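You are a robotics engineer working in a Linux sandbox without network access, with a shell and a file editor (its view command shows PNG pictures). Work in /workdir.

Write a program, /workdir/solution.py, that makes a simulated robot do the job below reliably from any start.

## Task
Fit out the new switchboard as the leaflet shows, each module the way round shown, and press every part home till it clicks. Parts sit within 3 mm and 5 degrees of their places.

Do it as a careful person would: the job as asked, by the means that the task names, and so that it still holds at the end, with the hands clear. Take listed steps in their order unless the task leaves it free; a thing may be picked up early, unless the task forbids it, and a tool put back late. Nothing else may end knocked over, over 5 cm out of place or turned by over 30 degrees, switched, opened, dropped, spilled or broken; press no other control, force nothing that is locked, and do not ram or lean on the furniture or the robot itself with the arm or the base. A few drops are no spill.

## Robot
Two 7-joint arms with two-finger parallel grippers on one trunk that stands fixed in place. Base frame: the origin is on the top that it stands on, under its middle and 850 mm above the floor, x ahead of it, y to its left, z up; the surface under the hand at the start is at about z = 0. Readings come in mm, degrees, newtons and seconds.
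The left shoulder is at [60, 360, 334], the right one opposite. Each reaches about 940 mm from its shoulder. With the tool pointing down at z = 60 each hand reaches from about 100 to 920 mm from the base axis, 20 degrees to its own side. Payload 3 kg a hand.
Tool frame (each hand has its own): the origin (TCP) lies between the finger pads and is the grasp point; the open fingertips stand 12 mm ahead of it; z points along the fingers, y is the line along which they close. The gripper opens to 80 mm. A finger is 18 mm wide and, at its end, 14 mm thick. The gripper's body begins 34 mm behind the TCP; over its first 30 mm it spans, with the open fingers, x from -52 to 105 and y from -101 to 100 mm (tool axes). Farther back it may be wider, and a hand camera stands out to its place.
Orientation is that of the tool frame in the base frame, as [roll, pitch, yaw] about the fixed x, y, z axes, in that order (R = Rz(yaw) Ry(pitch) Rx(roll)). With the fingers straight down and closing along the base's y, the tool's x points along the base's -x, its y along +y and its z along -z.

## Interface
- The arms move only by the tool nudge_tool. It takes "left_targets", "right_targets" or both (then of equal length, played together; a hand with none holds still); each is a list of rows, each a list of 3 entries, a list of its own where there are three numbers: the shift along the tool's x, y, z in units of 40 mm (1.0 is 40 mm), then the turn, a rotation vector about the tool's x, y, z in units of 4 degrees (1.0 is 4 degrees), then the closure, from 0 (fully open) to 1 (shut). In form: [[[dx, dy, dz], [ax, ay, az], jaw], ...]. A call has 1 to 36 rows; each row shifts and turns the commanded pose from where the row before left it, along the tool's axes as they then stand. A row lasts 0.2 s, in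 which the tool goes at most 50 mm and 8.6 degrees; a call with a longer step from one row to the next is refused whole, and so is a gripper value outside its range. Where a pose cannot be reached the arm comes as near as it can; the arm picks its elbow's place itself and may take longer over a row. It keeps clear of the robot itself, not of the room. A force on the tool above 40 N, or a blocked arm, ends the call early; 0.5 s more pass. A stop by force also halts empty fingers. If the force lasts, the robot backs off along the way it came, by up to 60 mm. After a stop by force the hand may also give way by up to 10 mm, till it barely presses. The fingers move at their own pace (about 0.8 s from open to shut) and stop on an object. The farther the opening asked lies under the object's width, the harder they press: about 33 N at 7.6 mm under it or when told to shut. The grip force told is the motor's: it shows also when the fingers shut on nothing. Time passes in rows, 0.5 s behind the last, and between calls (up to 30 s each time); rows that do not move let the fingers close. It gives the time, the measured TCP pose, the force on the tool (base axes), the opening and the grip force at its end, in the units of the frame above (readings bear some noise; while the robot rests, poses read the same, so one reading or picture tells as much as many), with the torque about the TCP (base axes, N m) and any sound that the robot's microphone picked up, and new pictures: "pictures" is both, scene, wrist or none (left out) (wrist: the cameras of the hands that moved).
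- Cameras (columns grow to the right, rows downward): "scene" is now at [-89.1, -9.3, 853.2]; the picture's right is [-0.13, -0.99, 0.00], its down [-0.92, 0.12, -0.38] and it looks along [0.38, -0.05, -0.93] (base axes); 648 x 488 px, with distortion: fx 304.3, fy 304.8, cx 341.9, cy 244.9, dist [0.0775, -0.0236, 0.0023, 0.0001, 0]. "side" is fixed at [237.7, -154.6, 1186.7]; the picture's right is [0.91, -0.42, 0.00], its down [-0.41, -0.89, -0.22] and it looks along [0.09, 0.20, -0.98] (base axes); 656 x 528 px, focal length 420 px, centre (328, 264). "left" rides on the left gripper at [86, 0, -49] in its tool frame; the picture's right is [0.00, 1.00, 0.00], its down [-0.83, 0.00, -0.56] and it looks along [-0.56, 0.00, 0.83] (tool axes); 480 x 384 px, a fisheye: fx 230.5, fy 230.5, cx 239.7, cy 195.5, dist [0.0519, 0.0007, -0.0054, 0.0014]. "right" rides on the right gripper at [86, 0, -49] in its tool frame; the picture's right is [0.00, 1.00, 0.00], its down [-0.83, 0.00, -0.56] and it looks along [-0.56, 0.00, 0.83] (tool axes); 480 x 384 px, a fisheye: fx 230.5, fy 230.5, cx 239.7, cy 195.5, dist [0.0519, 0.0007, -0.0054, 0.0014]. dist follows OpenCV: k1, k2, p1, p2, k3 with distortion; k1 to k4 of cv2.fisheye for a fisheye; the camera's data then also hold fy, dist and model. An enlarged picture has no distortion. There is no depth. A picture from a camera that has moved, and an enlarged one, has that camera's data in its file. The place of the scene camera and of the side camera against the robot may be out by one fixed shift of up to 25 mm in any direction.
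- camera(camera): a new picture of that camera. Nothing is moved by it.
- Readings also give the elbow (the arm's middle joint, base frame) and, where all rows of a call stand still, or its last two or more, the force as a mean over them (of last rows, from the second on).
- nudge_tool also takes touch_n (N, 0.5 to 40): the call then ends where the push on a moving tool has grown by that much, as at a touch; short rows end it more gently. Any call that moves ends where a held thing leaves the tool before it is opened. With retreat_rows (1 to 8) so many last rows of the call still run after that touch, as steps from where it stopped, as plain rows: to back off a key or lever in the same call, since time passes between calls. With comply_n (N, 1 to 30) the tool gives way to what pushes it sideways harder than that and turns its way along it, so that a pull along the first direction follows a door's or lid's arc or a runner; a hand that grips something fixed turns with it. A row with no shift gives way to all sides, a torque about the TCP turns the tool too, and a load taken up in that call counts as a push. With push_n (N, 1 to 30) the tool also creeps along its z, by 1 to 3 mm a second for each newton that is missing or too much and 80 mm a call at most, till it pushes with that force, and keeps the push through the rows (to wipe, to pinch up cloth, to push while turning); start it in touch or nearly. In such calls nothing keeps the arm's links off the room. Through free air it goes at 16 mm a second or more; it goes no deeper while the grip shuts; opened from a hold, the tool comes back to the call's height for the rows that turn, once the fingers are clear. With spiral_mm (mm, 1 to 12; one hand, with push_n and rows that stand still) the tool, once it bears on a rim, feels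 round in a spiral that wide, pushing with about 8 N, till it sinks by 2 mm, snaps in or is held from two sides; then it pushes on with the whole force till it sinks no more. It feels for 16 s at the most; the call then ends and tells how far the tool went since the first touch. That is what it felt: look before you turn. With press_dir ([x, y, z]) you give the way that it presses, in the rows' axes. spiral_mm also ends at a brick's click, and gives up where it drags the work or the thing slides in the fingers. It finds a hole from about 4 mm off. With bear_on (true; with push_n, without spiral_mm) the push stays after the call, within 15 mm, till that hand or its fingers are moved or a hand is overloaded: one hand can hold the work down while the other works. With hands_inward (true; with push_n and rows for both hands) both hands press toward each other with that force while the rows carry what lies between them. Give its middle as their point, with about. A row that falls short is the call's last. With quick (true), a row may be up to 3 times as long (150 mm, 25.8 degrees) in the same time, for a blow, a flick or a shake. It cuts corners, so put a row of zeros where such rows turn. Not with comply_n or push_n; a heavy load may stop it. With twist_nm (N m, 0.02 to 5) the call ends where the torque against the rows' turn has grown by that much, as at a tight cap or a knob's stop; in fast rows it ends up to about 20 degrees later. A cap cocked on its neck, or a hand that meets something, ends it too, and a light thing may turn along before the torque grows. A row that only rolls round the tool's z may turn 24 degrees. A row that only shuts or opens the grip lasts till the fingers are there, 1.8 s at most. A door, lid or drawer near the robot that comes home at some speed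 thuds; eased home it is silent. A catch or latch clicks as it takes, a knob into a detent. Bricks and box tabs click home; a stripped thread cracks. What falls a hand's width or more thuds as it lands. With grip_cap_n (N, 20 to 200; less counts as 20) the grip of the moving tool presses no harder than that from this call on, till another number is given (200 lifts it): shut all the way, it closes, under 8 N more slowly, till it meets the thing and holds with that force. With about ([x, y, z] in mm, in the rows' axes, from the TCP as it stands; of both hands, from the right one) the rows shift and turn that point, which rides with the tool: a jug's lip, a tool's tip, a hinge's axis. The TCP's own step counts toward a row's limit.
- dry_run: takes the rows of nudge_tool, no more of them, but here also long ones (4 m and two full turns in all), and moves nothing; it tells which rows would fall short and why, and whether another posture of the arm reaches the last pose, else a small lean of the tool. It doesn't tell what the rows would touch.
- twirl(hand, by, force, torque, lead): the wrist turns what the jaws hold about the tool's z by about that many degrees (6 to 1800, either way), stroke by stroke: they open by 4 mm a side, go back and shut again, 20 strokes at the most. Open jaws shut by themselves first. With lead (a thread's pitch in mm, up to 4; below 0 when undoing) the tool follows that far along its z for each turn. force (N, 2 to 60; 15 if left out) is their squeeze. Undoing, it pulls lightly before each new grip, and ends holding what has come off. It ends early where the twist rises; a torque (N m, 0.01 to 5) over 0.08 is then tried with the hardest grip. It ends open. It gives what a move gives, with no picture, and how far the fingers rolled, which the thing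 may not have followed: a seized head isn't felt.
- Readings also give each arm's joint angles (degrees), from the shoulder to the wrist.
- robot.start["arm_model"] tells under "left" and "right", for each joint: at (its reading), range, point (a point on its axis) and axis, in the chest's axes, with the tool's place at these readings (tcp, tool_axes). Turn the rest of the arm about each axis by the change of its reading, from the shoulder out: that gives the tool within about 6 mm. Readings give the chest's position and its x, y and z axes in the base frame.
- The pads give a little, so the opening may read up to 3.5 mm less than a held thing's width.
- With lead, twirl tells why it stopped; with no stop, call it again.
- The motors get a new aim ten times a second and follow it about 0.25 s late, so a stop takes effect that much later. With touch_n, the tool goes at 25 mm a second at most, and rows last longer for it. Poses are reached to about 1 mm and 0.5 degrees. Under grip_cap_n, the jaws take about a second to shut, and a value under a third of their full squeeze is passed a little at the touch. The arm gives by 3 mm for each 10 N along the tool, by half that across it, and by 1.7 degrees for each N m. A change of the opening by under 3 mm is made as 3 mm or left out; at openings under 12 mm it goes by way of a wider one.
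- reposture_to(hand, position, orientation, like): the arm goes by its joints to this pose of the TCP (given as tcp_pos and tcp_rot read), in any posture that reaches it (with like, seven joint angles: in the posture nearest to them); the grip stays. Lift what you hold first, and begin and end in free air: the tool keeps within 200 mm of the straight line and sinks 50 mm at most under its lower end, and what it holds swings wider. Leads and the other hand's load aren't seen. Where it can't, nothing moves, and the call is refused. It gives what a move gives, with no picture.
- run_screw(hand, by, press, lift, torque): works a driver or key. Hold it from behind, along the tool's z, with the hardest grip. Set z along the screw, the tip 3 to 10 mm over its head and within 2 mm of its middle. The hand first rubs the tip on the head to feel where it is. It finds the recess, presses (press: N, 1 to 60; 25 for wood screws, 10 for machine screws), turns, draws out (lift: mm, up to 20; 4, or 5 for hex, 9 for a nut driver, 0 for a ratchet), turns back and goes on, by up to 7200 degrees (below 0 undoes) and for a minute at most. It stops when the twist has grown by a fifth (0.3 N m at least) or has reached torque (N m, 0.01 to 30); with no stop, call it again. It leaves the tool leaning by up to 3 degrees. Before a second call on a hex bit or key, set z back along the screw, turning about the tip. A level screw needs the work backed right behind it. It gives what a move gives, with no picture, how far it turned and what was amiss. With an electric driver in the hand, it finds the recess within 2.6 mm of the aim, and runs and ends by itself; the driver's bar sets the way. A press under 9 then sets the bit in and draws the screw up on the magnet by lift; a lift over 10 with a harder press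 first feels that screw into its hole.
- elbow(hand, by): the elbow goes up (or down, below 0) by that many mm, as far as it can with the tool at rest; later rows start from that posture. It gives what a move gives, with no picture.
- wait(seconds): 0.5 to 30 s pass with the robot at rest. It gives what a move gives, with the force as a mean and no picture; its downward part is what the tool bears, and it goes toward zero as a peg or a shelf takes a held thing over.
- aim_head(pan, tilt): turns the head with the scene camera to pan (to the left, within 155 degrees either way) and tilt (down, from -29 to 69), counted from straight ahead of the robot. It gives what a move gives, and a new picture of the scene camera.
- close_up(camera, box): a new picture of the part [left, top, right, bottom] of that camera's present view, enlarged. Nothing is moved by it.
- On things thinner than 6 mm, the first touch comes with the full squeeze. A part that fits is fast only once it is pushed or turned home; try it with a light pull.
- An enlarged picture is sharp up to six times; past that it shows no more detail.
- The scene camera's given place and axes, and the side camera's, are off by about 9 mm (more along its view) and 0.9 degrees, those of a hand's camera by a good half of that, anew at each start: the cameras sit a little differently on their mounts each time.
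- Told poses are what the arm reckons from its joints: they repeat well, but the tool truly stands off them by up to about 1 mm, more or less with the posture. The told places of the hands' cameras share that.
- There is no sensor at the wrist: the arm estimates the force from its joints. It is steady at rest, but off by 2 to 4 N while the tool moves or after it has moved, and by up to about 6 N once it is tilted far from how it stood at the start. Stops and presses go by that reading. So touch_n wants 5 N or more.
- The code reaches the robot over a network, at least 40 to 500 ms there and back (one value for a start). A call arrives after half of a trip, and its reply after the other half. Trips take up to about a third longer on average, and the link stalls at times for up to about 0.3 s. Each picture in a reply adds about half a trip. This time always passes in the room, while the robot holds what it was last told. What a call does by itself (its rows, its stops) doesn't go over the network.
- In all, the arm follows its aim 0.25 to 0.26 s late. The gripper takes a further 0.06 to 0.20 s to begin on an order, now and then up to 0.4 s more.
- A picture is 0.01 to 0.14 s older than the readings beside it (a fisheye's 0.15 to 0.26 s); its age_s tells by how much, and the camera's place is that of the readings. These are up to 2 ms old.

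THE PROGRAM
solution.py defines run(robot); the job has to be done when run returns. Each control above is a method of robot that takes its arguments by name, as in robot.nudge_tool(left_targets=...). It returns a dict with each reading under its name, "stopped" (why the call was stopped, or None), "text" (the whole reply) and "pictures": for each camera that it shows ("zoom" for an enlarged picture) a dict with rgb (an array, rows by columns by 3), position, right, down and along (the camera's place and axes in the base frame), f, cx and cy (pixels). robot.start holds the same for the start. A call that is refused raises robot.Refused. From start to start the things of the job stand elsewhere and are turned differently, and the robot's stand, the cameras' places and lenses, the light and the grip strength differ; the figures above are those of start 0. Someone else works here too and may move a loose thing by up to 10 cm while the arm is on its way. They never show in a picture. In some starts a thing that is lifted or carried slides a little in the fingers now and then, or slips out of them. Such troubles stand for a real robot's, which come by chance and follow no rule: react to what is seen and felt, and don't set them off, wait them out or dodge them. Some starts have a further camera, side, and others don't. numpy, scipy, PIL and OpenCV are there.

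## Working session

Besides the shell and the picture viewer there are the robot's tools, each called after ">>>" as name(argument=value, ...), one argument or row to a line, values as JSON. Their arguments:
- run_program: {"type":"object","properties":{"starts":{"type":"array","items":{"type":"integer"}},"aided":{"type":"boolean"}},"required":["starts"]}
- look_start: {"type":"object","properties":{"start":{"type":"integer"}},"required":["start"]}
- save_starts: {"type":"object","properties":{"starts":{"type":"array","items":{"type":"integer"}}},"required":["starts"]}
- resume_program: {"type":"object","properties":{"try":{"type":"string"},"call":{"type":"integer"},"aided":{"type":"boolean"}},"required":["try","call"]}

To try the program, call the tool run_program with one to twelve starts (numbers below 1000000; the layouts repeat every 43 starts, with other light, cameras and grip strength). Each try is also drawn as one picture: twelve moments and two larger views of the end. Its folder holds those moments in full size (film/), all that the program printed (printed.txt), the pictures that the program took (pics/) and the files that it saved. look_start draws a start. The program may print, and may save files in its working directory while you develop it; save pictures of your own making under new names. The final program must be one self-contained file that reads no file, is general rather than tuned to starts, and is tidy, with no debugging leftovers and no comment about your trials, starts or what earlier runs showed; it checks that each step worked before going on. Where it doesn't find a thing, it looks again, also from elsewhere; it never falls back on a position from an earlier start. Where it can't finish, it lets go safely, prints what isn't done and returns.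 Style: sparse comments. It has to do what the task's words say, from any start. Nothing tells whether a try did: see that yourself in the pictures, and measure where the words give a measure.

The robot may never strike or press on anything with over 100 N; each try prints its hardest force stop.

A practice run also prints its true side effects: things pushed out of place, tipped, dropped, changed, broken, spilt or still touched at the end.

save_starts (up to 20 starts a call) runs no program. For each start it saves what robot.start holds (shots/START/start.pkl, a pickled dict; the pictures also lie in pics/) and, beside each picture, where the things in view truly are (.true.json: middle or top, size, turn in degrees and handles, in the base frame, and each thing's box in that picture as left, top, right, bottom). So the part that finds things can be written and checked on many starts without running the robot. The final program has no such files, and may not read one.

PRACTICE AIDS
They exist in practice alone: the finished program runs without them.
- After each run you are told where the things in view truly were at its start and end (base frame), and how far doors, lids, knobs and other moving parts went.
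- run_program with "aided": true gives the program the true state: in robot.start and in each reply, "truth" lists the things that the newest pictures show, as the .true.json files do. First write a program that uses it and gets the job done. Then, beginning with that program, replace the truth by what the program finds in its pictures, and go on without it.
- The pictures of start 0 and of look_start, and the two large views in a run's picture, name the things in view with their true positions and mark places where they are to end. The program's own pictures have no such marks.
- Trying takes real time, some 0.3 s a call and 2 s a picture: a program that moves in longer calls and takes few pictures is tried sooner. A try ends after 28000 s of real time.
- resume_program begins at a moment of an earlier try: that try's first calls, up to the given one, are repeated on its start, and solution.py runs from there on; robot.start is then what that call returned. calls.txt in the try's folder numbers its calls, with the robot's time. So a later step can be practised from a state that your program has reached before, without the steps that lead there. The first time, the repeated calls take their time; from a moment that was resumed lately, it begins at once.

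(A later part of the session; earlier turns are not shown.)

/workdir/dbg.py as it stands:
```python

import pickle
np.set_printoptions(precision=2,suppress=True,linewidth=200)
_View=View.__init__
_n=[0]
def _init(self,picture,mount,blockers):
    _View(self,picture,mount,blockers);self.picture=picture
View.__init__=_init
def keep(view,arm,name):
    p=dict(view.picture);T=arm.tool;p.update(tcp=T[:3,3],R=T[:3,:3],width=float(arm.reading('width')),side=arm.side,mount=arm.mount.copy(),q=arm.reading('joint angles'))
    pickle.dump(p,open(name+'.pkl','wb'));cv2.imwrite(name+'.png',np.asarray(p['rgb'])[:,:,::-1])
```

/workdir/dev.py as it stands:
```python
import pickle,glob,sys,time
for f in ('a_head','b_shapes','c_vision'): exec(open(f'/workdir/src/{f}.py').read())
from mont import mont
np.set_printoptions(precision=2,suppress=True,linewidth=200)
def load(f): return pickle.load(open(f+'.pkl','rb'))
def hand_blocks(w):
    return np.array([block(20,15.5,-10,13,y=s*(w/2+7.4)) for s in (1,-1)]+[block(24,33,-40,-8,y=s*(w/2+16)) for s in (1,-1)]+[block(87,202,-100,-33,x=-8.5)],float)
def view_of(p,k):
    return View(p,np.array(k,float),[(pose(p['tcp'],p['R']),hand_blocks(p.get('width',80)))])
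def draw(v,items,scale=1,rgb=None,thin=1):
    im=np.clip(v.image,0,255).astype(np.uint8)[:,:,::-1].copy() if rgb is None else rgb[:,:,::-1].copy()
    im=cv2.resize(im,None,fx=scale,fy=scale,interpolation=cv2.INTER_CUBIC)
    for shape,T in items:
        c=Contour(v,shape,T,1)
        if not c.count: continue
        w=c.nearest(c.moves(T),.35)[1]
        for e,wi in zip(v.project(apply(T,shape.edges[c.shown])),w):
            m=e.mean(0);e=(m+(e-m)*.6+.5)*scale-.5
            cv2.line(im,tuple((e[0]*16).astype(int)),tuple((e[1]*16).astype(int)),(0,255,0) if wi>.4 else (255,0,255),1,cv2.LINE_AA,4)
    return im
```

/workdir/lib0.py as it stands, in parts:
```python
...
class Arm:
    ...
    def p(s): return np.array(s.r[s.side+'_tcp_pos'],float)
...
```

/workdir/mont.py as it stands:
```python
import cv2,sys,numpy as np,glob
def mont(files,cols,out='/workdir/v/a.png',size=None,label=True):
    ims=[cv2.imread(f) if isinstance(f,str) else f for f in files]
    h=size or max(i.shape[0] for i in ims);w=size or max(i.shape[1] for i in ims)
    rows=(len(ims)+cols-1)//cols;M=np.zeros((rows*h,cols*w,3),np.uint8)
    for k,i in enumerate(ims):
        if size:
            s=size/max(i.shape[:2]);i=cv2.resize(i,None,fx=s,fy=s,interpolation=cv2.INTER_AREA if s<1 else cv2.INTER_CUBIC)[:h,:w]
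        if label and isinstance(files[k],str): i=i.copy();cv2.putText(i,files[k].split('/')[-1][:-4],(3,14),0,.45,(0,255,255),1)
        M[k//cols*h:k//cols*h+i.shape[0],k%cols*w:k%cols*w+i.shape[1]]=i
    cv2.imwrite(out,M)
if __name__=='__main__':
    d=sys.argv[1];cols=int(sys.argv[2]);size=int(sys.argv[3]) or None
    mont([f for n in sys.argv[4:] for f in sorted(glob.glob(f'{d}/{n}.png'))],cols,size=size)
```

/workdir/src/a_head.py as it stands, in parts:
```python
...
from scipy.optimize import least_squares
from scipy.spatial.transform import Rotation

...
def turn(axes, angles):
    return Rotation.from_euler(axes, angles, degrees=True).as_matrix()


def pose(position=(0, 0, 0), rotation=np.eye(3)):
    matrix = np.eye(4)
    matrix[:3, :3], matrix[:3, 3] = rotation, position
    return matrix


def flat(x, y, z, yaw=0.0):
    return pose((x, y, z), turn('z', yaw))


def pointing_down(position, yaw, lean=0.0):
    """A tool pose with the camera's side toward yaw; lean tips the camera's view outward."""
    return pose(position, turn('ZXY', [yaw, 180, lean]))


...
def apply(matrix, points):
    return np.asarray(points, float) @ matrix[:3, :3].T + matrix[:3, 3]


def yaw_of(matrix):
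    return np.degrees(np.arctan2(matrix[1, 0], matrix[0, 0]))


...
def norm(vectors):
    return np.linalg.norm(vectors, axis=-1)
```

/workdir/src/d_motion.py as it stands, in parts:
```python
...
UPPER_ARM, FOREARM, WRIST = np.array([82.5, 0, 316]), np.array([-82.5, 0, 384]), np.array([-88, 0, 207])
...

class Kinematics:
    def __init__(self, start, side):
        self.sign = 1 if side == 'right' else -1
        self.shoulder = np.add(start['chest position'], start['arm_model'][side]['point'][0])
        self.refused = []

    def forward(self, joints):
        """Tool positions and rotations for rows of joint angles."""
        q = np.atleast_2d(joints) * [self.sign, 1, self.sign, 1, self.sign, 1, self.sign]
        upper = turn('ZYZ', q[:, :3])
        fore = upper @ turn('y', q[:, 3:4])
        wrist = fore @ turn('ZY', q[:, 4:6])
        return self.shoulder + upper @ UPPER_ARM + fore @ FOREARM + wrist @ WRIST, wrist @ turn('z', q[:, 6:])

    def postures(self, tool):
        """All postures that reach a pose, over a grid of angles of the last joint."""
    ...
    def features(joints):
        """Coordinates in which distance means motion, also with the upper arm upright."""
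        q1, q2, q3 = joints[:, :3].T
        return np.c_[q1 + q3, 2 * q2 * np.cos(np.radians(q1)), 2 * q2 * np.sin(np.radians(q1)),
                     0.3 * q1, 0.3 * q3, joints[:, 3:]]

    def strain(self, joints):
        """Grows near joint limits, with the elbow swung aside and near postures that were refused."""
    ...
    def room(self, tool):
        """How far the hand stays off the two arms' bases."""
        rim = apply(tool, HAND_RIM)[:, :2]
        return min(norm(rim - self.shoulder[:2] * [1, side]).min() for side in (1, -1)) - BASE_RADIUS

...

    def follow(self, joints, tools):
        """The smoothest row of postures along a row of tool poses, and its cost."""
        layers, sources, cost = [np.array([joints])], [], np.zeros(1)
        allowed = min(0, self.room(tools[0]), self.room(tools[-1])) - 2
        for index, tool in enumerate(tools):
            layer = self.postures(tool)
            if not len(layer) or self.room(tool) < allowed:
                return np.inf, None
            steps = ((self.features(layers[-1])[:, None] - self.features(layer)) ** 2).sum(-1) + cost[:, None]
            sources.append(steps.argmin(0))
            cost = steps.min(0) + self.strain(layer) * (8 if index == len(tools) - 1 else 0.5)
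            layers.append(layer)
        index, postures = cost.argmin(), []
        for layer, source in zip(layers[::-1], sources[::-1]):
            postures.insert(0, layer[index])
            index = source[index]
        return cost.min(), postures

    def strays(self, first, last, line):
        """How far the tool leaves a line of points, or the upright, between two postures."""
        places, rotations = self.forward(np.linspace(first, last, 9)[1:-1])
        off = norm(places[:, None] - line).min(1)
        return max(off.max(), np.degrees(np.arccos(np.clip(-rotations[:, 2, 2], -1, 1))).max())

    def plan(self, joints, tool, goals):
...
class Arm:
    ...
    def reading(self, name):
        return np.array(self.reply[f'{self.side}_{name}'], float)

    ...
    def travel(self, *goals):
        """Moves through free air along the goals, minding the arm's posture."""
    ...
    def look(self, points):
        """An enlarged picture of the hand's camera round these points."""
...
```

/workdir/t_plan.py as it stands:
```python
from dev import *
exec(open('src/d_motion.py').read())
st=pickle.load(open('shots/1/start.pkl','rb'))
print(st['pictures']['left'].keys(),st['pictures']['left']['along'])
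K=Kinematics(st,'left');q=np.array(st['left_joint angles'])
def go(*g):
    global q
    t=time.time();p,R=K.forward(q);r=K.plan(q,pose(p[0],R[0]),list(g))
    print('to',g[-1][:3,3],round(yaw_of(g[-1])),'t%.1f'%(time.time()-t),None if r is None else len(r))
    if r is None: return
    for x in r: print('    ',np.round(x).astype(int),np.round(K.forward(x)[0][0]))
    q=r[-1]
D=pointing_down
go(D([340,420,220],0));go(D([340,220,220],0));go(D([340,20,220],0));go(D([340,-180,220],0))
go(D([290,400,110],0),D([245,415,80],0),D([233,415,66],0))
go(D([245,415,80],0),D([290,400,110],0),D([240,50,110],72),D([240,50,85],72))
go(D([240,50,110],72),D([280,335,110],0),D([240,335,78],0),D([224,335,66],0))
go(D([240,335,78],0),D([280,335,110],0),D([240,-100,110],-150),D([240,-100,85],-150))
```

```bash
cd /workdir && python3 - <<'EOF'
s=open('src/d_motion.py').read()
s=s.replace('''    def follow(self, joints, tools):
        """The smoothest row of postures along a row of tool poses, and its cost."""
        layers, sources, cost = [np.array([joints])], [], np.zeros(1)
        allowed = min(0, self.room(tools[0]), self.room(tools[-1])) - 2
        for index, tool in enumerate(tools):
            layer = self.postures(tool)
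            if not len(layer) or self.room(tool) < allowed:
                return np.inf, None
            steps = ((self.features(layers[-1])[:, None] - self.features(layer)) ** 2).sum(-1) + cost[:, None]
            sources.append(steps.argmin(0))
            cost = steps.min(0) + self.strain(layer) * (8 if index == len(tools) - 1 else 0.5)
            layers.append(layer)
''','''    def leaning(self, tool, angle):
        outward = (tool[:3, 3] - self.shoulder) * [1, 1, 0]
        about = Rotation.from_rotvec(angle * np.cross(outward / norm(outward), [0, 0, 1]), degrees=True)
        return pose(tool[:3, 3], about.as_matrix() @ tool[:3, :3])

    def follow(self, joints, tools):
        """The smoothest row of postures along a row of tool poses, and its cost.

        High up the tool may lean outward, which lets the wrist turn over.
        """
        layers, sources, cost = [np.array([joints])], [], np.zeros(1)
        allowed = min(0, self.room(tools[0]), self.room(tools[-1])) - 2
        for tool in tools:
            last = tool is tools[-1]
            leans = [(lean, self.leaning(tool, lean)) for lean in range(0, 1 if last else int(free_lean(tool[2, 3])) + 1, 8)]
            options = [(lean, self.postures(leant)) for lean, leant in leans if self.room(leant) >= allowed]
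            if not sum(len(postures) for _, postures in options):
                return np.inf, None
            layer = np.vstack([postures for _, postures in options])
            steps = cdist(self.features(layers[-1]), self.features(layer), 'sqeuclidean') + cost[:, None]
            sources.append(steps.argmin(0))
            cost = steps.min(0) + self.strain(layer) * (8 if last else 0.5)
            cost += np.concatenate([np.full(len(postures), 3 * lean) for lean, postures in options])
            layers.append(layer)
''')
s=s.replace('''        return max(off.max(), np.degrees(np.arccos(np.clip(-rotations[:, 2, 2], -1, 1))).max())
''','''        lean = np.degrees(np.arccos(np.clip(-rotations[:, 2, 2], -1, 1)))
        return max(off.max(), (lean - free_lean(places[:, 2])).max())
''')
s=s.replace('''class Kinematics:
''','''def free_lean(height):
    return np.clip(0.8 * (height - 70), 0, 32)


class Kinematics:
''')
open('src/d_motion.py','w').write(s)
s=open('src/a_head.py').read()
s=s.replace("from scipy.spatial.transform","from scipy.spatial.distance import cdist\nfrom scipy.spatial.transform")
open('src/a_head.py','w').write(s)
EOF
python3 t_plan.py
```

```text
dict_keys(['position', 'right', 'down', 'along', 'f', 'cx', 'cy', 'fy', 'dist', 'model', 'age_s', 'rgb']) [ 0.56  0.   -0.83]
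to [340. 420. 220.] 0 t0.2 3
     [  0 -36  -3 156  -2  60 -58] [403. 376. 313.]
     [   3  -39  -10  164   -8   55 -114] [374. 397. 270.]
     [  16  -45  -35  171  -31   52 -170] [340. 420. 220.]
to [340. 220. 220.] 0 t0.2 2
     [  30  -41  -21  172  -19   49 -154] [340. 297. 220.]
     [  41  -34  -17  168  -13   45 -144] [340. 220. 220.]
to [340.  20. 220.] 0 t0.3 2
     [  34  -24    4  162    2   42 -144] [340. 143. 220.]
     [  47   -8    3  147    1   42 -130] [340.  20. 220.]
to [ 340. -180.  220.] 0 t0.3 2
     [  42   12   19  122   -5   47 -116] [ 340. -134.  220.]
     [  58   17    5  113   -2   50 -116] [ 340. -180.  220.]
to [233. 415.  66.] 0 t0.4 10
     [  96    2  -38  142    2   29 -124] [330. -64. 198.]
     [  96   -2  -40  150   -5   16 -120] [328. -45. 194.]
     [  83   -6  -34  160  -26    1 -106] [325.  -6. 187.]
     [ 65 -12 -36 167 -74   0 -78] [317.  91. 169.]
     [  34  -14  -23  168 -127   -4  -42] [307. 207. 147.]
     [  -8  -11   13  165 -150  -11  -24] [300. 284. 132.]
     [ -64   -8   53  162 -151  -16  -38] [293. 361. 117.]
     [ -80   -6   60  162 -153  -15  -46] [290. 400. 110.]
     [ -46   -1   15  169 -152   -5  -58] [245. 415.  80.]
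     [   9    8  -39  165 -151  -10  -58] [233. 415.  66.]
to [240.  50.  85.] 72 t0.3 6
     [  57   10  -75  156 -154  -23  -42] [290. 400. 110.]
     [  93   12  -83  158 -150  -23    6] [273. 283. 110.]
     [  96   14  -64  151 -150  -26   50] [259. 186. 110.]
     [  98   16  -49  143 -144  -23   86] [243.  69. 110.]
     [  90   18  -38  139 -146  -22   94] [240.  50.  98.]
     [  88   26  -36  132 -149  -30  100] [240.  50.  85.]
to [224. 335.  66.] 0 t0.3 5
     [  98   18  -47  140 -144  -24   92] [240.  50. 110.]
     [ 104   11  -64  151 -143  -20   60] [251. 126. 110.]
     [  97   13  -77  156 -149  -24   16] [267. 240. 110.]
     [  80    9  -82  158 -156  -22  -24] [280. 335. 110.]
     [  39    6  -44  168 -150   -9  -34] [224. 335.  66.]
to [ 240. -100.   85.] -150 t0.3 8
     [  79    8  -80  158 -158  -22  -22] [280. 335. 110.]
     [  94   12  -78  157 -149  -24   26] [273. 256. 110.]
     [120   5 -85 163 -99  -9  70] [258.  98. 110.]
     [ 78   1 -40 165 -80  -5  62] [256.  78. 110.]
     [ 47   5   7 162 -36  -3  72] [249.  -1. 110.]
     [ 66  11   1 152  -3   1  90] [242. -80. 110.]
     [ 76  15  -6 144   6  13  94] [ 240. -100.   97.]
     [ 78  18  -9 138   6  24  94] [ 240. -100.   85.]
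```

```bash
cd /workdir && cat > build.sh <<'EOF'
#!/bin/bash
cd /workdir; cat src/a_head.py src/b_shapes.py src/c_vision.py src/d_motion.py "$@" > solution.py; python3 -m py_compile solution.py
EOF
chmod +x build.sh; cat > e2.py <<'EOF'
def run(robot):
    L,R=Arm(robot,'left'),Arm(robot,'right');D=pointing_down
    T={}
    def note():
        for t in robot.camera(camera='scene').get('truth',[])+robot.start['truth']:
            if 'size' in t: T[(t['name'],tuple(t['centre']))]=t
    note();pickle.dump(list(T.values()),open('truth.pk','wb'))
    def box(c,r,z): return np.array([[c[0]+a*r,c[1]+b*r,z] for a in(-1,1) for b in (-1,1)])
    R.travel(D([280,-620,400],135))
    L.travel(D([420,250,230],180))
    for y in (420,220,20,-180):
        L.travel(D([350,y,220],0));keep(L.look(box([300,y],190,30)),L,'s%d'%y)
    def case(A,n):
        c=[t for t in T.values() if t['name']=='switchboard case'][0];C=flat(*c['centre'][:2],0,c['yaw'])
        for i,(yaw,z) in enumerate(((90,150),(0,120),(-90,100))):
            y=c['yaw']+yaw;A.travel(D(apply(flat(*c['centre'][:2],z,y),[-20,0,0]),y))
            keep(A.look(apply(C,[[a*115,b*80,36] for a in(-1,1) for b in(-1,1)])),A,n+'%d'%i)
            if i==1: keep(A.look(apply(A.tool,[[0,55,12],[0,-55,-10]])),A,n+'f')
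    case(L,'kl')
    P=sorted([t for t in T.values() if t['centre'][2]<30 and t['size'][0]<50 and t['centre'][0]<450],key=lambda t:(-round(t['centre'][0]/78),t['centre'][1]))
    for i,t in enumerate(P):
        x,y,_=t['centre'];z=t['foot_top_z'][1]
        if x>350: g=[D([x,y,110],180),D([x,y,70],180)]
        else: g=[D([max(x,290),y,110],0),D([x,y,68 if x<270 else 80],0)]
        if L.tool[2,3]<100: g=[D([max(L.tool[0,3],290),L.tool[1,3],110],yaw_of(L.tool))]+g
        try: L.travel(*g)
        except Trouble as e: print(t['name'],e);continue
        keep(L.look(box([x,y],36,25)),L,'p%02d'%i)
    pickle.dump(P,open('parts.pk','wb'))
    L.travel(D([300,L.tool[1,3],110],0),D([330,330,150],0),D([400,450,350],0))
    for y in (-500,-300):
        R.travel(D([360,y,220],0));keep(R.look(box([300,y],190,30)),R,'r%d'%y)
    case(R,'kr')
    c=[t for t in T.values() if t['name']=='cover plate'][0];C=flat(*c['centre'][:2],0,c['yaw'])
    pts=apply(C,[[a*115,b*80,24] for a in(-1,1) for b in(-1,1)])
    for i,(yaw,z,x) in enumerate(((90,110,20),(0,90,25),(180,70,25))):
        try: R.travel(D([max(R.tool[0,3],310),R.tool[1,3],130],yaw_of(R.tool)),D([320,c['centre'][1],130],c['yaw']+yaw),D([c['centre'][0]+x,c['centre'][1],z],c['yaw']+yaw))
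        except Trouble as e: print('cover',i,e);continue
        keep(R.look(pts),R,'c%d'%i)
    print('time',R.reply['time'])
EOF
./build.sh dbg.py e2.py
```

```text
(no output)
```

>>> run_program(
  starts=[1,22,13,27],
  aided=true,
)

```text
start 1: the program crashed; ended at 119 s after 87 calls; force stops 0; side effects: none; picture: runs/011_start1/film.png
truly, at the start (base frame, mm): switchboard case middle [271.0, 1.0, 18.0], turned -18.0 degrees; black rocker middle [233.0, 335.0, 23.0], turned -90.0 degrees; black rocker middle [233.0, 415.0, 23.0], turned -90.0 degrees; blue bell push middle [234.0, 215.0, 23.0], turned -90.0 degrees; blank module middle [234.0, 295.0, 21.0], turned -90.0 degrees; fan regulator middle [307.0, 315.0, 25.0], turned -90.0 degrees; white outlet module middle [308.0, 235.0, 21.0], turned -90.0 degrees; black rocker middle [234.0, 255.0, 23.0], turned -90.0 degrees; red lamp rocker middle [233.0, 375.0, 23.0], turned -90.0 degrees; grey outlet module middle [307.0, 395.0, 21.0], turned -90.0 degrees; black fan knob middle [373.0, 315.0, 12.0], turned -90.0 degrees; green safety cap middle [373.0, 395.0, 17.0], turned -90.0 degrees; cover plate middle [252.0, -345.0, 20.0], turned -82.0 degrees; orange safety cap middle [374.0, 235.0, 17.0], turned -90.0 degrees; sink light switch middle [638.0, 350.0, 268.0], turned to -7.0 degrees (shut -7.0, open 7.0); ceiling light switch middle [638.0, 374.0, 265.0], turned to 7.0 degrees (shut -7.0, open 7.0)
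truly, at the end (base frame, mm): switchboard case middle [271.0, 1.0, 18.0], turned -18.0 degrees; black rocker middle [233.0, 335.0, 23.0], turned -90.0 degrees; black rocker middle [233.0, 415.0, 23.0], turned -90.0 degrees; blue bell push middle [234.0, 215.0, 23.0], turned -90.0 degrees; blank module middle [234.0, 295.0, 21.0], turned -90.0 degrees; fan regulator middle [307.0, 315.0, 25.0], turned -90.0 degrees; white outlet module middle [308.0, 235.0, 21.0], turned -90.0 degrees; black rocker middle [234.0, 255.0, 23.0], turned -90.0 degrees; red lamp rocker middle [233.0, 375.0, 23.0], turned -90.0 degrees; grey outlet module middle [307.0, 395.0, 21.0], turned -90.0 degrees; black fan knob middle [373.0, 315.0, 12.0], turned -90.0 degrees; green safety cap middle [373.0, 395.0, 17.0], turned -90.0 degrees; cover plate middle [252.0, -345.0, 20.0], turned -82.0 degrees; orange safety cap middle [374.0, 235.0, 17.0], turned -90.0 degrees; brown tray middle [299.0, 315.0, 6.0], turned -90.0 degrees; lemon peel middle [195.0, 710.0, 18.0], turned -65.0 degrees
truly, parts that move: sink light switch turns from -7 (shut) to 7 (open) degrees: -7 at the start, -7 to -7 on the way, -7 at the end; ceiling light switch turns from -7 (shut) to 7 (open) degrees: 7 at the start, 7 to 7 on the way, 7 at the end; right socket switch turns from -7 (shut) to 7 (open) degrees: -7 at the start, -7 to -7 on the way, -7 at the end; left socket switch turns from -7 (shut) to 7 (open) degrees: -7 at the start, -7 to -7 on the way, -7 at the end
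Traceback (most recent call last):
  File "solution.py", line 508, in run
    L.travel(D([300,L.tool[1,3],110],0),D([330,330,150],0),D([400,450,350],0))
    ~~~~~~~~^^^^^^^^^^^^^^^^^^^^^^^^^^^^^^^^^^^^^^^^^^^^^^^^^^^^^^^^^^^^^^^^^^
  File "solution.py", line 439, in travel
    raise Trouble(f'the {self.side} arm finds no way to {np.round(goals[-1][:3, 3])}')
<run_path>.Trouble: the left arm finds no way to [400. 450. 350.]

start 22: the program crashed; ended at 119 s after 91 calls; force stops 0; side effects: none; picture: runs/011_start22/film.png
truly, at the start (base frame, mm): switchboard case middle [270.0, 21.0, 18.0], turned -47.0 degrees; black rocker middle [239.0, 335.0, 23.0], turned -90.0 degrees; black rocker middle [239.0, 415.0, 23.0], turned -90.0 degrees; blue bell push middle [239.0, 215.0, 23.0], turned -90.0 degrees; blank module middle [239.0, 295.0, 21.0], turned -90.0 degrees; fan regulator middle [313.0, 315.0, 25.0], turned -90.0 degrees; white outlet module middle [305.0, 230.0, 21.0], turned -5.0 degrees; black rocker middle [239.0, 255.0, 23.0], turned -90.0 degrees; red lamp rocker middle [239.0, 375.0, 23.0], turned -90.0 degrees; grey outlet module middle [305.0, 401.0, 21.0], turned 16.0 degrees; black fan knob middle [379.0, 315.0, 12.0], turned -90.0 degrees; green safety cap middle [379.0, 395.0, 17.0], turned -90.0 degrees; cover plate middle [292.0, -380.0, 20.0], turned -103.0 degrees; orange safety cap middle [379.0, 235.0, 17.0], turned -90.0 degrees; ceiling light switch middle [638.0, 374.0, 265.0], turned to 7.0 degrees (shut -7.0, open 7.0); sink light switch middle [638.0, 350.0, 268.0], turned to -7.0 degrees (shut -7.0, open 7.0)
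truly, at the end (base frame, mm): switchboard case middle [270.0, 21.0, 18.0], turned -47.0 degrees; black rocker middle [239.0, 335.0, 23.0], turned -90.0 degrees; black rocker middle [239.0, 415.0, 23.0], turned -90.0 degrees; blue bell push middle [239.0, 215.0, 23.0], turned -90.0 degrees; blank module middle [239.0, 295.0, 21.0], turned -90.0 degrees; fan regulator middle [313.0, 315.0, 25.0], turned -90.0 degrees; white outlet module middle [305.0, 230.0, 21.0], turned -5.0 degrees; black rocker middle [239.0, 255.0, 23.0], turned -90.0 degrees; red lamp rocker middle [239.0, 375.0, 23.0], turned -90.0 degrees; grey outlet module middle [305.0, 401.0, 21.0], turned 16.0 degrees; black fan knob middle [379.0, 315.0, 12.0], turned -90.0 degrees; green safety cap middle [379.0, 395.0, 17.0], turned -90.0 degrees; cover plate middle [292.0, -380.0, 20.0], turned -103.0 degrees; orange safety cap middle [379.0, 235.0, 17.0], turned -90.0 degrees; brown tray middle [305.0, 315.0, 6.0], turned -90.0 degrees; milk powder jar middle [518.0, 431.0, 47.0], turned -72.0 degrees
truly, parts that move: ceiling light switch turns from -7 (shut) to 7 (open) degrees: 7 at the start, 7 to 7 on the way, 7 at the end; sink light switch turns from -7 (shut) to 7 (open) degrees: -7 at the start, -7 to -7 on the way, -7 at the end; left socket switch turns from -7 (shut) to 7 (open) degrees: -7 at the start, -7 to -7 on the way, -7 at the end; right socket switch turns from -7 (shut) to 7 (open) degrees: -7 at the start, -7 to -7 on the way, -7 at the end
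Traceback (most recent call last):
  File "solution.py", line 508, in run
    L.travel(D([300,L.tool[1,3],110],0),D([330,330,150],0),D([400,450,350],0))
    ~~~~~~~~^^^^^^^^^^^^^^^^^^^^^^^^^^^^^^^^^^^^^^^^^^^^^^^^^^^^^^^^^^^^^^^^^^
  File "solution.py", line 439, in travel
    raise Trouble(f'the {self.side} arm finds no way to {np.round(goals[-1][:3, 3])}')
<run_path>.Trouble: the left arm finds no way to [400. 450. 350.]

start 13: the program crashed; ended at 146 s after 88 calls; force stops 0; side effects: none; picture: runs/011_start13/film.png
truly, at the start (base frame, mm): switchboard case middle [266.0, -26.0, 18.0], turned -136.0 degrees; black rocker middle [229.0, 334.0, 23.0], turned -86.0 degrees; black rocker middle [224.0, 413.0, 23.0], turned -86.0 degrees; blue bell push middle [236.0, 214.0, 23.0], turned -86.0 degrees; blank module middle [232.0, 294.0, 21.0], turned -86.0 degrees; fan regulator middle [312.0, 326.0, 25.0], turned -163.0 degrees; white outlet module middle [309.0, 238.0, 21.0], turned -86.0 degrees; black rocker middle [234.0, 254.0, 23.0], turned -86.0 degrees; red lamp rocker middle [227.0, 373.0, 23.0], turned -86.0 degrees; grey outlet module middle [299.0, 398.0, 21.0], turned -86.0 degrees; black fan knob middle [370.0, 322.0, 12.0], turned -86.0 degrees; green safety cap middle [365.0, 402.0, 17.0], turned -86.0 degrees; cover plate middle [343.0, -394.0, 20.0], turned -87.0 degrees; orange safety cap middle [375.0, 242.0, 17.0], turned -86.0 degrees; sink light switch middle [638.0, 350.0, 268.0], turned to -7.0 degrees (shut -7.0, open 7.0); ceiling light switch middle [638.0, 374.0, 265.0], turned to 7.0 degrees (shut -7.0, open 7.0)
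truly, at the end (base frame, mm): switchboard case middle [266.0, -26.0, 18.0], turned -136.0 degrees; black rocker middle [229.0, 334.0, 23.0], turned -86.0 degrees; black rocker middle [224.0, 413.0, 23.0], turned -86.0 degrees; blue bell push middle [236.0, 214.0, 23.0], turned -86.0 degrees; blank module middle [232.0, 294.0, 21.0], turned -86.0 degrees; fan regulator middle [312.0, 326.0, 25.0], turned -163.0 degrees; white outlet module middle [309.0, 238.0, 21.0], turned -86.0 degrees; black rocker middle [234.0, 254.0, 23.0], turned -86.0 degrees; red lamp rocker middle [227.0, 373.0, 23.0], turned -86.0 degrees; grey outlet module middle [299.0, 398.0, 21.0], turned -86.0 degrees; black fan knob middle [370.0, 322.0, 12.0], turned -86.0 degrees; green safety cap middle [365.0, 402.0, 17.0], turned -86.0 degrees; cover plate middle [343.0, -394.0, 20.0], turned -87.0 degrees; orange safety cap middle [375.0, 242.0, 17.0], turned -86.0 degrees; brown tray middle [296.0, 318.0, 6.0], turned -86.0 degrees; lemon peel middle [195.0, 710.0, 18.0], turned -65.0 degrees
truly, parts that move: sink light switch turns from -7 (shut) to 7 (open) degrees: -7 at the start, -7 to -7 on the way, -7 at the end; ceiling light switch turns from -7 (shut) to 7 (open) degrees: 7 at the start, 7 to 7 on the way, 7 at the end; right socket switch turns from -7 (shut) to 7 (open) degrees: -7 at the start, -7 to -7 on the way, -7 at the end; left socket switch turns from -7 (shut) to 7 (open) degrees: -7 at the start, -7 to -7 on the way, -7 at the end
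Traceback (most recent call last):
  File "solution.py", line 508, in run
    L.travel(D([300,L.tool[1,3],110],0),D([330,330,150],0),D([400,450,350],0))
    ~~~~~~~~^^^^^^^^^^^^^^^^^^^^^^^^^^^^^^^^^^^^^^^^^^^^^^^^^^^^^^^^^^^^^^^^^^
  File "solution.py", line 439, in travel
    raise Trouble(f'the {self.side} arm finds no way to {np.round(goals[-1][:3, 3])}')
<run_path>.Trouble: the left arm finds no way to [400. 450. 350.]

start 27: the program crashed; ended at 131 s after 111 calls; force stops 0; side effects: none; picture: runs/011_start27/film.png
truly, at the start (base frame, mm): switchboard case middle [289.0, -142.0, 18.0], turned 54.0 degrees; black rocker middle [239.0, 235.0, 23.0], turned -90.0 degrees; black rocker middle [239.0, 315.0, 23.0], turned -90.0 degrees; blue bell push middle [239.0, 115.0, 23.0], turned -90.0 degrees; blank module middle [239.0, 195.0, 21.0], turned -90.0 degrees; fan regulator middle [330.0, 219.0, 25.0], turned -94.0 degrees; white outlet module middle [313.0, 135.0, 21.0], turned -90.0 degrees; black rocker middle [239.0, 155.0, 23.0], turned -90.0 degrees; red lamp rocker middle [239.0, 275.0, 23.0], turned -90.0 degrees; grey outlet module middle [313.0, 295.0, 21.0], turned -90.0 degrees; black fan knob middle [379.0, 215.0, 12.0], turned -90.0 degrees; green safety cap middle [379.0, 295.0, 17.0], turned -90.0 degrees; cover plate middle [301.0, -500.0, 20.0], turned -85.0 degrees; orange safety cap middle [379.0, 135.0, 17.0], turned -90.0 degrees; right socket switch middle [638.0, 194.0, 211.0], turned to -7.0 degrees (shut -7.0, open 7.0); left socket switch middle [638.0, 218.0, 209.0], turned to -7.0 degrees (shut -7.0, open 7.0)
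truly, at the end (base frame, mm): switchboard case middle [289.0, -142.0, 18.0], turned 54.0 degrees; black rocker middle [239.0, 235.0, 23.0], turned -90.0 degrees; black rocker middle [239.0, 315.0, 23.0], turned -90.0 degrees; blue bell push middle [239.0, 115.0, 23.0], turned -90.0 degrees; blank module middle [239.0, 195.0, 21.0], turned -90.0 degrees; fan regulator middle [330.0, 219.0, 25.0], turned -94.0 degrees; white outlet module middle [330.0, 160.0, 21.0], turned -91.0 degrees; black rocker middle [239.0, 155.0, 23.0], turned -90.0 degrees; red lamp rocker middle [239.0, 275.0, 23.0], turned -90.0 degrees; grey outlet module middle [313.0, 295.0, 21.0], turned -90.0 degrees; black fan knob middle [379.0, 215.0, 12.0], turned -90.0 degrees; green safety cap middle [379.0, 295.0, 17.0], turned -90.0 degrees; cover plate middle [301.0, -500.0, 20.0], turned -85.0 degrees; orange safety cap middle [379.0, 135.0, 17.0], turned -90.0 degrees; brown tray middle [305.0, 215.0, 6.0], turned -90.0 degrees; milk powder jar middle [524.0, 268.0, 47.0], turned -88.0 degrees
truly, parts that move: right socket switch turns from -7 (shut) to 7 (open) degrees: -7 at the start, -7 to -7 on the way, -7 at the end; left socket switch turns from -7 (shut) to 7 (open) degrees: -7 at the start, -7 to -7 on the way, -7 at the end; sink light switch turns from -7 (shut) to 7 (open) degrees: -7 at the start, -7 to -7 on the way, -7 at the end; ceiling light switch turns from -7 (shut) to 7 (open) degrees: 7 at the start, 7 to 7 on the way, 7 at the end; kettle lid turns from 0 (shut) to 80 (open) degrees: -0 at the start, -0 to -0 on the way, -0 at the end
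t arm finds no way to [239. 235.  68.]
REFUSED [  88.  -24.  -79.  173. -100.   16. -104.] [290. 189. 110.] it found no way there; nothing moved
REFUSED [  89.  -26.  -71.  172.  -58.   29. -146.] [290. 192. 110.] it found no way there; nothing moved
REFUSED [  84.  -16.  -72.  172. -101.    8. -100.] [290. 189. 110.] it found no way there; nothing moved
REFUSED [  93.  -31.  -77.  171.  -64.   34. -142.] [290. 192. 110.] it found no way there; nothing moved
REFUSED [  77.  -11.  -65.  171. -103.    4.  -96.] [290. 190. 110.] it found no way there; nothing moved
REFUSED [  85.  -19.  -75.  173. -101.   11. -112.] [290. 192. 110.] it found no way there; nothing moved
REFUSED [  86.  -25.  -68.  173.  -56.   28. -158.] [289. 195. 110.] it found no way there; nothing moved
REFUSED [  78.  -13.  -67.  172. -102.    5. -108.] [289. 193. 110.] it found no way there; nothing moved
red lamp rocker the left arm finds no way to [239. 275.  68.]
black rocker the left arm finds no way to [239. 315.  68.]
REFUSED [  60.  -62.  -75.  173.  -72.   64. -158.] [330. 330. 150.] it found no way there; nothing moved
REFUSED [  92.  -42.  -81.  170.  -71.   45. -132.] [304. 208. 115.] it found no way there; nothing moved
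REFUSED [  76.  -38.  -72.  173.  -64.   41. -144.] [311. 243. 125.] it found no way there; nothing moved
REFUSED [  97.  -36.  -82.  169.  -68.   39. -130.] [300. 190. 110.] it found no way there; nothing moved
REFUSED [  78.  -30.  -68.  173.  -57.   33. -144.] [307. 225. 120.] it found no way there; nothing moved
REFUSED [  93.  -33.  -82.  172.  -81.   30. -122.] [300. 190. 110.] it found no way there; nothing moved
REFUSED [  82.  -36.  -74.  172.  -64.   39. -140.] [307. 225. 120.] it found no way there; nothing moved
REFUSED [  94.  -29.  -77.  170.  -62.   33. -134.] [300. 190. 110.] it found no way there; nothing moved
Traceback (most recent call last):
  File "solution.py", line 508, in run
    L.travel(D([300,L.tool[1,3],110],0),D([330,330,150],0),D([400,450,350],0))
    ~~~~~~~~^^^^^^^^^^^^^^^^^^^^^^^^^^^^^^^^^^^^^^^^^^^^^^^^^^^^^^^^^^^^^^^^^^
  File "solution.py", line 439, in travel
    raise Trouble(f'the {self.side} arm finds no way to {np.round(goals[-1][:3, 3])}')
<run_path>.Trouble: the left arm finds no way to [400. 450. 350.]
```

```bash
cd /workdir; head -c 900 runs/011_start1/calls.txt; for s in 1 22 13 27; do echo; echo == $s; grep -c REFUSED runs/011_start$s/printed.txt; grep -v REFUSED runs/011_start$s/printed.txt | grep -v '^ ' | head -12; done; grep -h REFUSED runs/011_start{1,22,13}/printed.txt | cut -c1-100 | head -20
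```

```text
1 0.2 s camera
2 2.5 s reposture_to
3 4.0 s reposture_to
4 5.4 s reposture_to
5 6.9 s reposture_to
6 8.3 s reposture_to
7 9.8 s reposture_to
8 10.9 s reposture_to
9 13.2 s reposture_to
10 15.3 s reposture_to
11 17.4 s reposture_to
12 19.2 s reposture_to
13 19.5 s close_up
14 21.1 s reposture_to
15 22.3 s reposture_to
16 22.5 s close_up
17 24.4 s reposture_to
18 25.6 s reposture_to
19 25.8 s close_up
20 28.1 s reposture_to
21 29.2 s reposture_to
22 29.5 s close_up
23 32.0 s reposture_to
24 34.4 s reposture_to
25 34.6 s close_up
26 37.3 s reposture_to
27 38.8 s reposture_to
28 39.0 s close_up
29 39.4 s close_up
30 41.9 s reposture_to
31 43.1 s reposture_to
32 43.4 s close_up
33 45.6 s reposture_to
34 47.3 s reposture_to
35 49.0 s reposture_to
36 50.1 s reposture_to
37 52.9 s reposture_to
38 54.3 s reposture_to
39 54.5 s close_up
40 56.4 s reposture_to
41 57.9 s reposture_to
42 59.1 s repos
== 1
0
Traceback (most recent call last):
<run_path>.Trouble: the left arm finds no way to [400. 450. 350.]

== 22
0
Traceback (most recent call last):
<run_path>.Trouble: the left arm finds no way to [400. 450. 350.]

== 13
0
Traceback (most recent call last):
<run_path>.Trouble: the left arm finds no way to [400. 450. 350.]

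== 27
39
grey outlet module the left arm finds no way to [313. 295.  80.]
blank module the left arm finds no way to [239. 195.  68.]
black rocker the left arm finds no way to [239. 235.  68.]
red lamp rocker the left arm finds no way to [239. 275.  68.]
black rocker the left arm finds no way to [239. 315.  68.]
Traceback (most recent call last):
<run_path>.Trouble: the left arm finds no way to [400. 450. 350.]
```

```bash
cd /workdir && cat > e3.py <<'EOF'
def frames(K,J):
    q=J*[K.sign,1,K.sign,1,K.sign,1,K.sign]
    R1=turn('z',q[:,:1]);R3=turn('ZYZ',q[:,:3]);R4=R3@turn('y',q[:,3:4]);R5=R4@turn('z',q[:,4:5]);R6=R5@turn('y',q[:,5:6])
    W=R3@UPPER_ARM+R4@FOREARM
    return R1,R3,R5,R6,W
def rough(K,J):
    R1,R3,R5,R6,W=frames(K,J)
    A=np.stack([R1[:,:,1]*k for k in(-74,0,74)]+[R3[:,:,2]*k for k in (90,180)]+[0*W+[0,0,-k] for k in (80,160)],1)
    B=np.stack([W,W+R5[:,:,1]*85,W-R5[:,:,1]*85]+[W+R6@[-88,0,k] for k in(-35,20,70)],1)
    return norm(A[:,:,None]-B[:,None]).min((1,2))-100
def run(robot):
    seed=int(robot.start['left_tcp_pos'][0]*10);rng=np.random.default_rng(seed)
    side='left' if seed%3 else 'right'
    A=Arm(robot,side);K=A.kinematics;S=[]
    while len(S)<260:
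        r=rng.uniform(165,330);az=np.radians(rng.uniform(-50,10))*-K.sign;z=rng.uniform(85,220)
        T=pointing_down(K.shoulder*[1,1,0]+[r*np.cos(az),r*np.sin(az),z],rng.uniform(-100,100))
        T=K.leaning(T,rng.uniform(0,free_lean(z))*rng.integers(2))
        Q=K.postures(T)
        if not len(Q) or K.room(T)<10: continue
        Q=Q[np.abs(Q[:,0])<125]
        if not len(Q): continue
        c=rough(K,Q);Q=Q[(c>-15)&(c<55)]
        if len(Q): S.append(Q[rng.integers(len(Q))])
    S=np.array(S);out=[]
    while len(S):
        q0=A.reading('joint angles');i=norm(S-q0).argmin();q=S[i];S=np.delete(S,i,0)
        P=K.forward(np.linspace(q0,q,12))[0]
        if P[:,2].min()<70 or P[:,0].max()>(470 if out else 700): continue
        (p,),(R,)=K.forward(q)
        try:
            A.reply=robot.reposture_to(hand=side,position=p.tolist(),like=q.tolist(),orientation=Rotation.from_matrix(R).as_euler('xyz',degrees=True).tolist())
            out.append((K.sign,q0,q,A.reading('joint angles'),A.reply['stopped']))
        except robot.Refused as e: out.append((K.sign,q0,q,None,str(e)))
    pickle.dump(out,open('out.pk','wb'));print(side,len(out),sum(o[3] is None for o in out),set(o[4] for o in out))
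EOF
./build.sh dbg.py e3.py; python3 -c "
import pickle
print([(i,int(pickle.load(open(f'shots/{i}/start.pkl','rb'))['left_tcp_pos'][0]*10)%3) for i in range(12)])"
```

```text
[(0, 2), (1, 0), (2, 0), (3, 2), (4, 0), (5, 1), (6, 1), (7, 2), (8, 2), (9, 1), (10, 1), (11, 0)]
```

>>> run_program(
  starts=[5,3,2],
)

```text
start 5: the program ran to its end; ended at 295 s after 251 calls; force stops 0; side effects: none; picture: runs/012_start5/film.png
truly, at the start (base frame, mm): switchboard case middle [262.0, -23.0, 18.0], turned 77.0 degrees; black rocker middle [230.0, 328.0, 23.0], turned -91.0 degrees; black rocker middle [232.0, 408.0, 23.0], turned -91.0 degrees; blue bell push middle [228.0, 208.0, 23.0], turned -91.0 degrees; blank module middle [230.0, 288.0, 21.0], turned -91.0 degrees; fan regulator middle [304.0, 306.0, 25.0], turned -91.0 degrees; white outlet module middle [302.0, 226.0, 21.0], turned -91.0 degrees; black rocker middle [229.0, 248.0, 23.0], turned -91.0 degrees; red lamp rocker middle [231.0, 368.0, 23.0], turned -91.0 degrees; grey outlet module middle [294.0, 398.0, 21.0], turned -96.0 degrees; black fan knob middle [370.0, 305.0, 12.0], turned -91.0 degrees; green safety cap middle [372.0, 385.0, 17.0], turned -91.0 degrees; cover plate middle [347.0, -392.0, 20.0], turned -92.0 degrees; orange safety cap middle [368.0, 225.0, 17.0], turned -91.0 degrees; ceiling light switch middle [638.0, 374.0, 265.0], turned to 7.0 degrees (shut -7.0, open 7.0); sink light switch middle [638.0, 350.0, 268.0], turned to -7.0 degrees (shut -7.0, open 7.0)
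truly, at the end (base frame, mm): switchboard case middle [262.0, -23.0, 18.0], turned 77.0 degrees; black rocker middle [230.0, 328.0, 23.0], turned -91.0 degrees; black rocker middle [232.0, 408.0, 23.0], turned -91.0 degrees; blue bell push middle [228.0, 208.0, 23.0], turned -91.0 degrees; blank module middle [230.0, 288.0, 21.0], turned -91.0 degrees; fan regulator middle [304.0, 306.0, 25.0], turned -91.0 degrees; white outlet module middle [302.0, 226.0, 21.0], turned -91.0 degrees; black rocker middle [229.0, 248.0, 23.0], turned -91.0 degrees; red lamp rocker middle [231.0, 368.0, 23.0], turned -91.0 degrees; grey outlet module middle [294.0, 398.0, 21.0], turned -96.0 degrees; black fan knob middle [370.0, 305.0, 12.0], turned -91.0 degrees; green safety cap middle [372.0, 385.0, 17.0], turned -91.0 degrees; cover plate middle [347.0, -392.0, 20.0], turned -92.0 degrees; orange safety cap middle [368.0, 225.0, 17.0], turned -91.0 degrees; brown tray middle [296.0, 307.0, 6.0], turned -91.0 degrees; switchboard leaflet middle [537.0, 27.0, 133.0], turned -89.0 degrees
truly, parts that move: ceiling light switch turns from -7 (shut) to 7 (open) degrees: 7 at the start, 7 to 7 on the way, 7 at the end; sink light switch turns from -7 (shut) to 7 (open) degrees: -7 at the start, -7 to -7 on the way, -7 at the end
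left 251 82 {None, 'it found no way there; nothing moved'}

start 3: the program ran to its end; ended at 317 s after 259 calls; force stops 0; side effects: none; picture: runs/012_start3/film.png
truly, at the start (base frame, mm): switchboard case middle [260.0, 10.0, 18.0], turned 20.0 degrees; black rocker middle [239.0, 335.0, 23.0], turned -90.0 degrees; black rocker middle [239.0, 415.0, 23.0], turned -90.0 degrees; blue bell push middle [239.0, 215.0, 23.0], turned -90.0 degrees; blank module middle [239.0, 295.0, 21.0], turned -90.0 degrees; fan regulator middle [313.0, 315.0, 25.0], turned -90.0 degrees; white outlet module middle [313.0, 235.0, 21.0], turned -90.0 degrees; black rocker middle [239.0, 255.0, 23.0], turned -90.0 degrees; red lamp rocker middle [239.0, 375.0, 23.0], turned -90.0 degrees; grey outlet module middle [313.0, 395.0, 21.0], turned -90.0 degrees; black fan knob middle [379.0, 315.0, 12.0], turned -90.0 degrees; green safety cap middle [379.0, 395.0, 17.0], turned -90.0 degrees; cover plate middle [289.0, -334.0, 20.0], turned -80.0 degrees; orange safety cap middle [379.0, 235.0, 17.0], turned -90.0 degrees; switchboard leaflet middle [549.0, -33.0, 133.0], turned -90.0 degrees; ceiling light switch middle [638.0, 374.0, 265.0], turned to 7.0 degrees (shut -7.0, open 7.0)
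truly, at the end (base frame, mm): switchboard case middle [260.0, 10.0, 18.0], turned 20.0 degrees; black rocker middle [239.0, 335.0, 23.0], turned -90.0 degrees; black rocker middle [239.0, 415.0, 23.0], turned -90.0 degrees; blue bell push middle [239.0, 215.0, 23.0], turned -90.0 degrees; blank module middle [239.0, 295.0, 21.0], turned -90.0 degrees; fan regulator middle [313.0, 315.0, 25.0], turned -90.0 degrees; white outlet module middle [313.0, 235.0, 21.0], turned -90.0 degrees; black rocker middle [239.0, 255.0, 23.0], turned -90.0 degrees; red lamp rocker middle [239.0, 375.0, 23.0], turned -90.0 degrees; grey outlet module middle [313.0, 395.0, 21.0], turned -90.0 degrees; black fan knob middle [379.0, 315.0, 12.0], turned -90.0 degrees; green safety cap middle [379.0, 395.0, 17.0], turned -90.0 degrees; cover plate middle [289.0, -334.0, 20.0], turned -80.0 degrees; orange safety cap middle [379.0, 235.0, 17.0], turned -90.0 degrees; brown tray middle [305.0, 315.0, 6.0], turned -90.0 degrees; switchboard leaflet middle [549.0, -33.0, 133.0], turned -90.0 degrees
truly, parts that move: ceiling light switch turns from -7 (shut) to 7 (open) degrees: 7 at the start, 7 to 7 on the way, 7 at the end
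left 259 84 {None, 'it found no way there; nothing moved'}

start 2: the program ran to its end; ended at 394 s after 259 calls; force stops 0; side effects: none; picture: runs/012_start2/film.png
truly, at the start (base frame, mm): switchboard case middle [219.0, 32.0, 18.0], turned -115.0 degrees; black rocker middle [239.0, 385.0, 23.0], turned -90.0 degrees; black rocker middle [239.0, 465.0, 23.0], turned -90.0 degrees; blue bell push middle [239.0, 265.0, 23.0], turned -90.0 degrees; blank module middle [239.0, 345.0, 21.0], turned -90.0 degrees; fan regulator middle [313.0, 365.0, 25.0], turned -90.0 degrees; white outlet module middle [313.0, 285.0, 21.0], turned -90.0 degrees; black rocker middle [239.0, 305.0, 23.0], turned -90.0 degrees; red lamp rocker middle [239.0, 425.0, 23.0], turned -90.0 degrees; grey outlet module middle [313.0, 445.0, 21.0], turned -90.0 degrees; black fan knob middle [379.0, 365.0, 12.0], turned -90.0 degrees; green safety cap middle [379.0, 445.0, 17.0], turned -90.0 degrees; cover plate middle [250.0, -337.0, 20.0], turned -96.0 degrees; orange safety cap middle [379.0, 285.0, 17.0], turned -90.0 degrees; ceiling light switch middle [638.0, 424.0, 265.0], turned to 7.0 degrees (shut -7.0, open 7.0); sink light switch middle [638.0, 400.0, 268.0], turned to -7.0 degrees (shut -7.0, open 7.0)
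truly, at the end (base frame, mm): switchboard case middle [219.0, 32.0, 18.0], turned -115.0 degrees; black rocker middle [239.0, 385.0, 23.0], turned -90.0 degrees; black rocker middle [239.0, 465.0, 23.0], turned -90.0 degrees; blue bell push middle [239.0, 265.0, 23.0], turned -90.0 degrees; blank module middle [239.0, 345.0, 21.0], turned -90.0 degrees; fan regulator middle [313.0, 365.0, 25.0], turned -90.0 degrees; white outlet module middle [313.0, 285.0, 21.0], turned -90.0 degrees; black rocker middle [239.0, 305.0, 23.0], turned -90.0 degrees; red lamp rocker middle [239.0, 425.0, 23.0], turned -90.0 degrees; grey outlet module middle [313.0, 445.0, 21.0], turned -90.0 degrees; black fan knob middle [379.0, 365.0, 12.0], turned -90.0 degrees; green safety cap middle [379.0, 445.0, 17.0], turned -90.0 degrees; cover plate middle [250.0, -337.0, 20.0], turned -96.0 degrees; orange safety cap middle [379.0, 285.0, 17.0], turned -90.0 degrees; ceiling light switch middle [638.0, 424.0, 265.0], turned to 7.0 degrees (shut -7.0, open 7.0); sink light switch middle [638.0, 400.0, 268.0], turned to -7.0 degrees (shut -7.0, open 7.0)
truly, parts that move: ceiling light switch turns from -7 (shut) to 7 (open) degrees: 7 at the start, 7 to 7 on the way, 7 at the end; sink light switch turns from -7 (shut) to 7 (open) degrees: -7 at the start, -7 to -7 on the way, -7 at the end
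right 259 89 {None, 'it found no way there; nothing moved'}
```

```bash
cd /workdir && cat > t3.py <<'EOF'
from dev import *
exec(open('src/d_motion.py').read())
from scipy.optimize import minimize
st=pickle.load(open('shots/1/start.pkl','rb'))
O=[o for s in (5,3,2) for o in pickle.load(open(f'runs/012_start{s}/out.pk','rb'))]
G=np.array([o[0] for o in O]);J=np.array([o[2] for o in O]);ok=np.array([o[3] is not None for o in O])
dev=np.array([np.abs(o[3]-o[2]).max() for o in O if o[3] is not None]);print('like dev',np.percentile(dev,[50,80,90,97,100]))
good=np.array([o[3] is not None and np.abs(o[3]-o[2]).max()<6 for o in O])
def frames(J,G):
    q=J*np.c_[G,G*G,G,G*G,G,G*G,G]
    R1=turn('z',q[:,:1]);R3=turn('ZYZ',q[:,:3]);R4=R3@turn('y',q[:,3:4]);R5=R4@turn('z',q[:,4:5]);R6=R5@turn('y',q[:,5:6])
    return R1,R3,R5,R6,R3@UPPER_ARM+R4@FOREARM,R6@turn('z',q[:,6:])
R1,R3,R5,R6,W,R7=frames(J,G)
def clear(p,each=False):
    A=np.stack([R1[:,:,1]*k for k in(-p[0],0,p[1])]+[R3[:,:,2]*k for k in (70,140)]+[0*W+[0,0,-k] for k in (70,140,210)],1)
    B=np.stack([W,W+R5[:,:,1]*p[2],W+R5[:,:,1]*p[3]-R5[:,:,2]*70,W-R5[:,:,1]*p[4]]+[W+R6@[-88,0,k] for k in(-p[5],20,70)]+[W+R6@[-88,0,120]+R7[:,:,1]*k for k in (-80,80)]+[W+R6@[-88,0,150]+R7[:,:,0]*80],1)
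    D=norm(A[:,:,None]-B[:,None])-np.array([0,0,0,p[6],p[6],p[7],p[7],p[7]])[:,None]-np.array([p[8],p[9],p[10],p[8],p[11],p[11],p[11],p[12],p[12],p[13]])
    return D if each else D.min((1,2))
for sg in (1,-1):
    p0=np.array([74,74,85*sg,85*sg,0,35,0,0,130,125,110,120,100,100.])
    f=lambda p:np.logaddexp(0,-np.where(good,1,-1)*clear(p)/3).sum()+((p-p0)**2).sum()/600
    r=minimize(f,p0,method='Powell');c=clear(r.x);print(sg,r.fun,r.x.round(),'refused w/ c>0',np.sort(c[~good])[::-1][:10],'ok w/ c<0',np.sort(c[good])[:10])
    D=clear(r.x,1);print(np.unique([np.unravel_index(d.argmin(),d.shape) for d in D[~good]],axis=0,return_counts=True)[1],[tuple(x) for x in np.unique([np.unravel_index(d.argmin(),d.shape) for d in D[~good]],axis=0).tolist()])
EOF
python3 t3.py
```

```text
like dev [ 2.14  4.34  6.47  9.96 25.15]
1 815.2804904848981 [ 77.  73. 171.   8.  85.  39.   0. -27. 128. 101. 134. 130.  98. 100.] refused w/ c>0 [34.1  30.09 29.74 29.26 25.58 24.48 24.09 24.09 24.04 24.  ] ok w/ c<0 [-41.55 -38.37 -36.18 -35.89 -35.3  -34.16 -31.19 -28.12 -28.07 -26.1 ]
[32 18 77 23  9  5  5 26 13 69 20 12  1] [(0, 1), (0, 2), (0, 3), (0, 4), (0, 5), (1, 1), (1, 4), (2, 1), (2, 2), (2, 3), (2, 4), (2, 5), (5, 1)]
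-1 949.4273178697696 [  71.   74. -101.   47.   -0.   39.   -0.   -2.  130.  123.  121.  131.   99.  100.] refused w/ c>0 [38.09 37.76 34.41 33.93 32.76 32.75 31.47 30.56 25.38 25.19] ok w/ c<0 [-43.18 -39.8  -37.67 -36.25 -36.08 -34.03 -33.98 -33.84 -32.84 -30.81]
[77 52 21  9  5 69 43 22 12] [(0, 1), (0, 2), (0, 4), (0, 5), (1, 4), (2, 1), (2, 2), (2, 4), (2, 5)]
```

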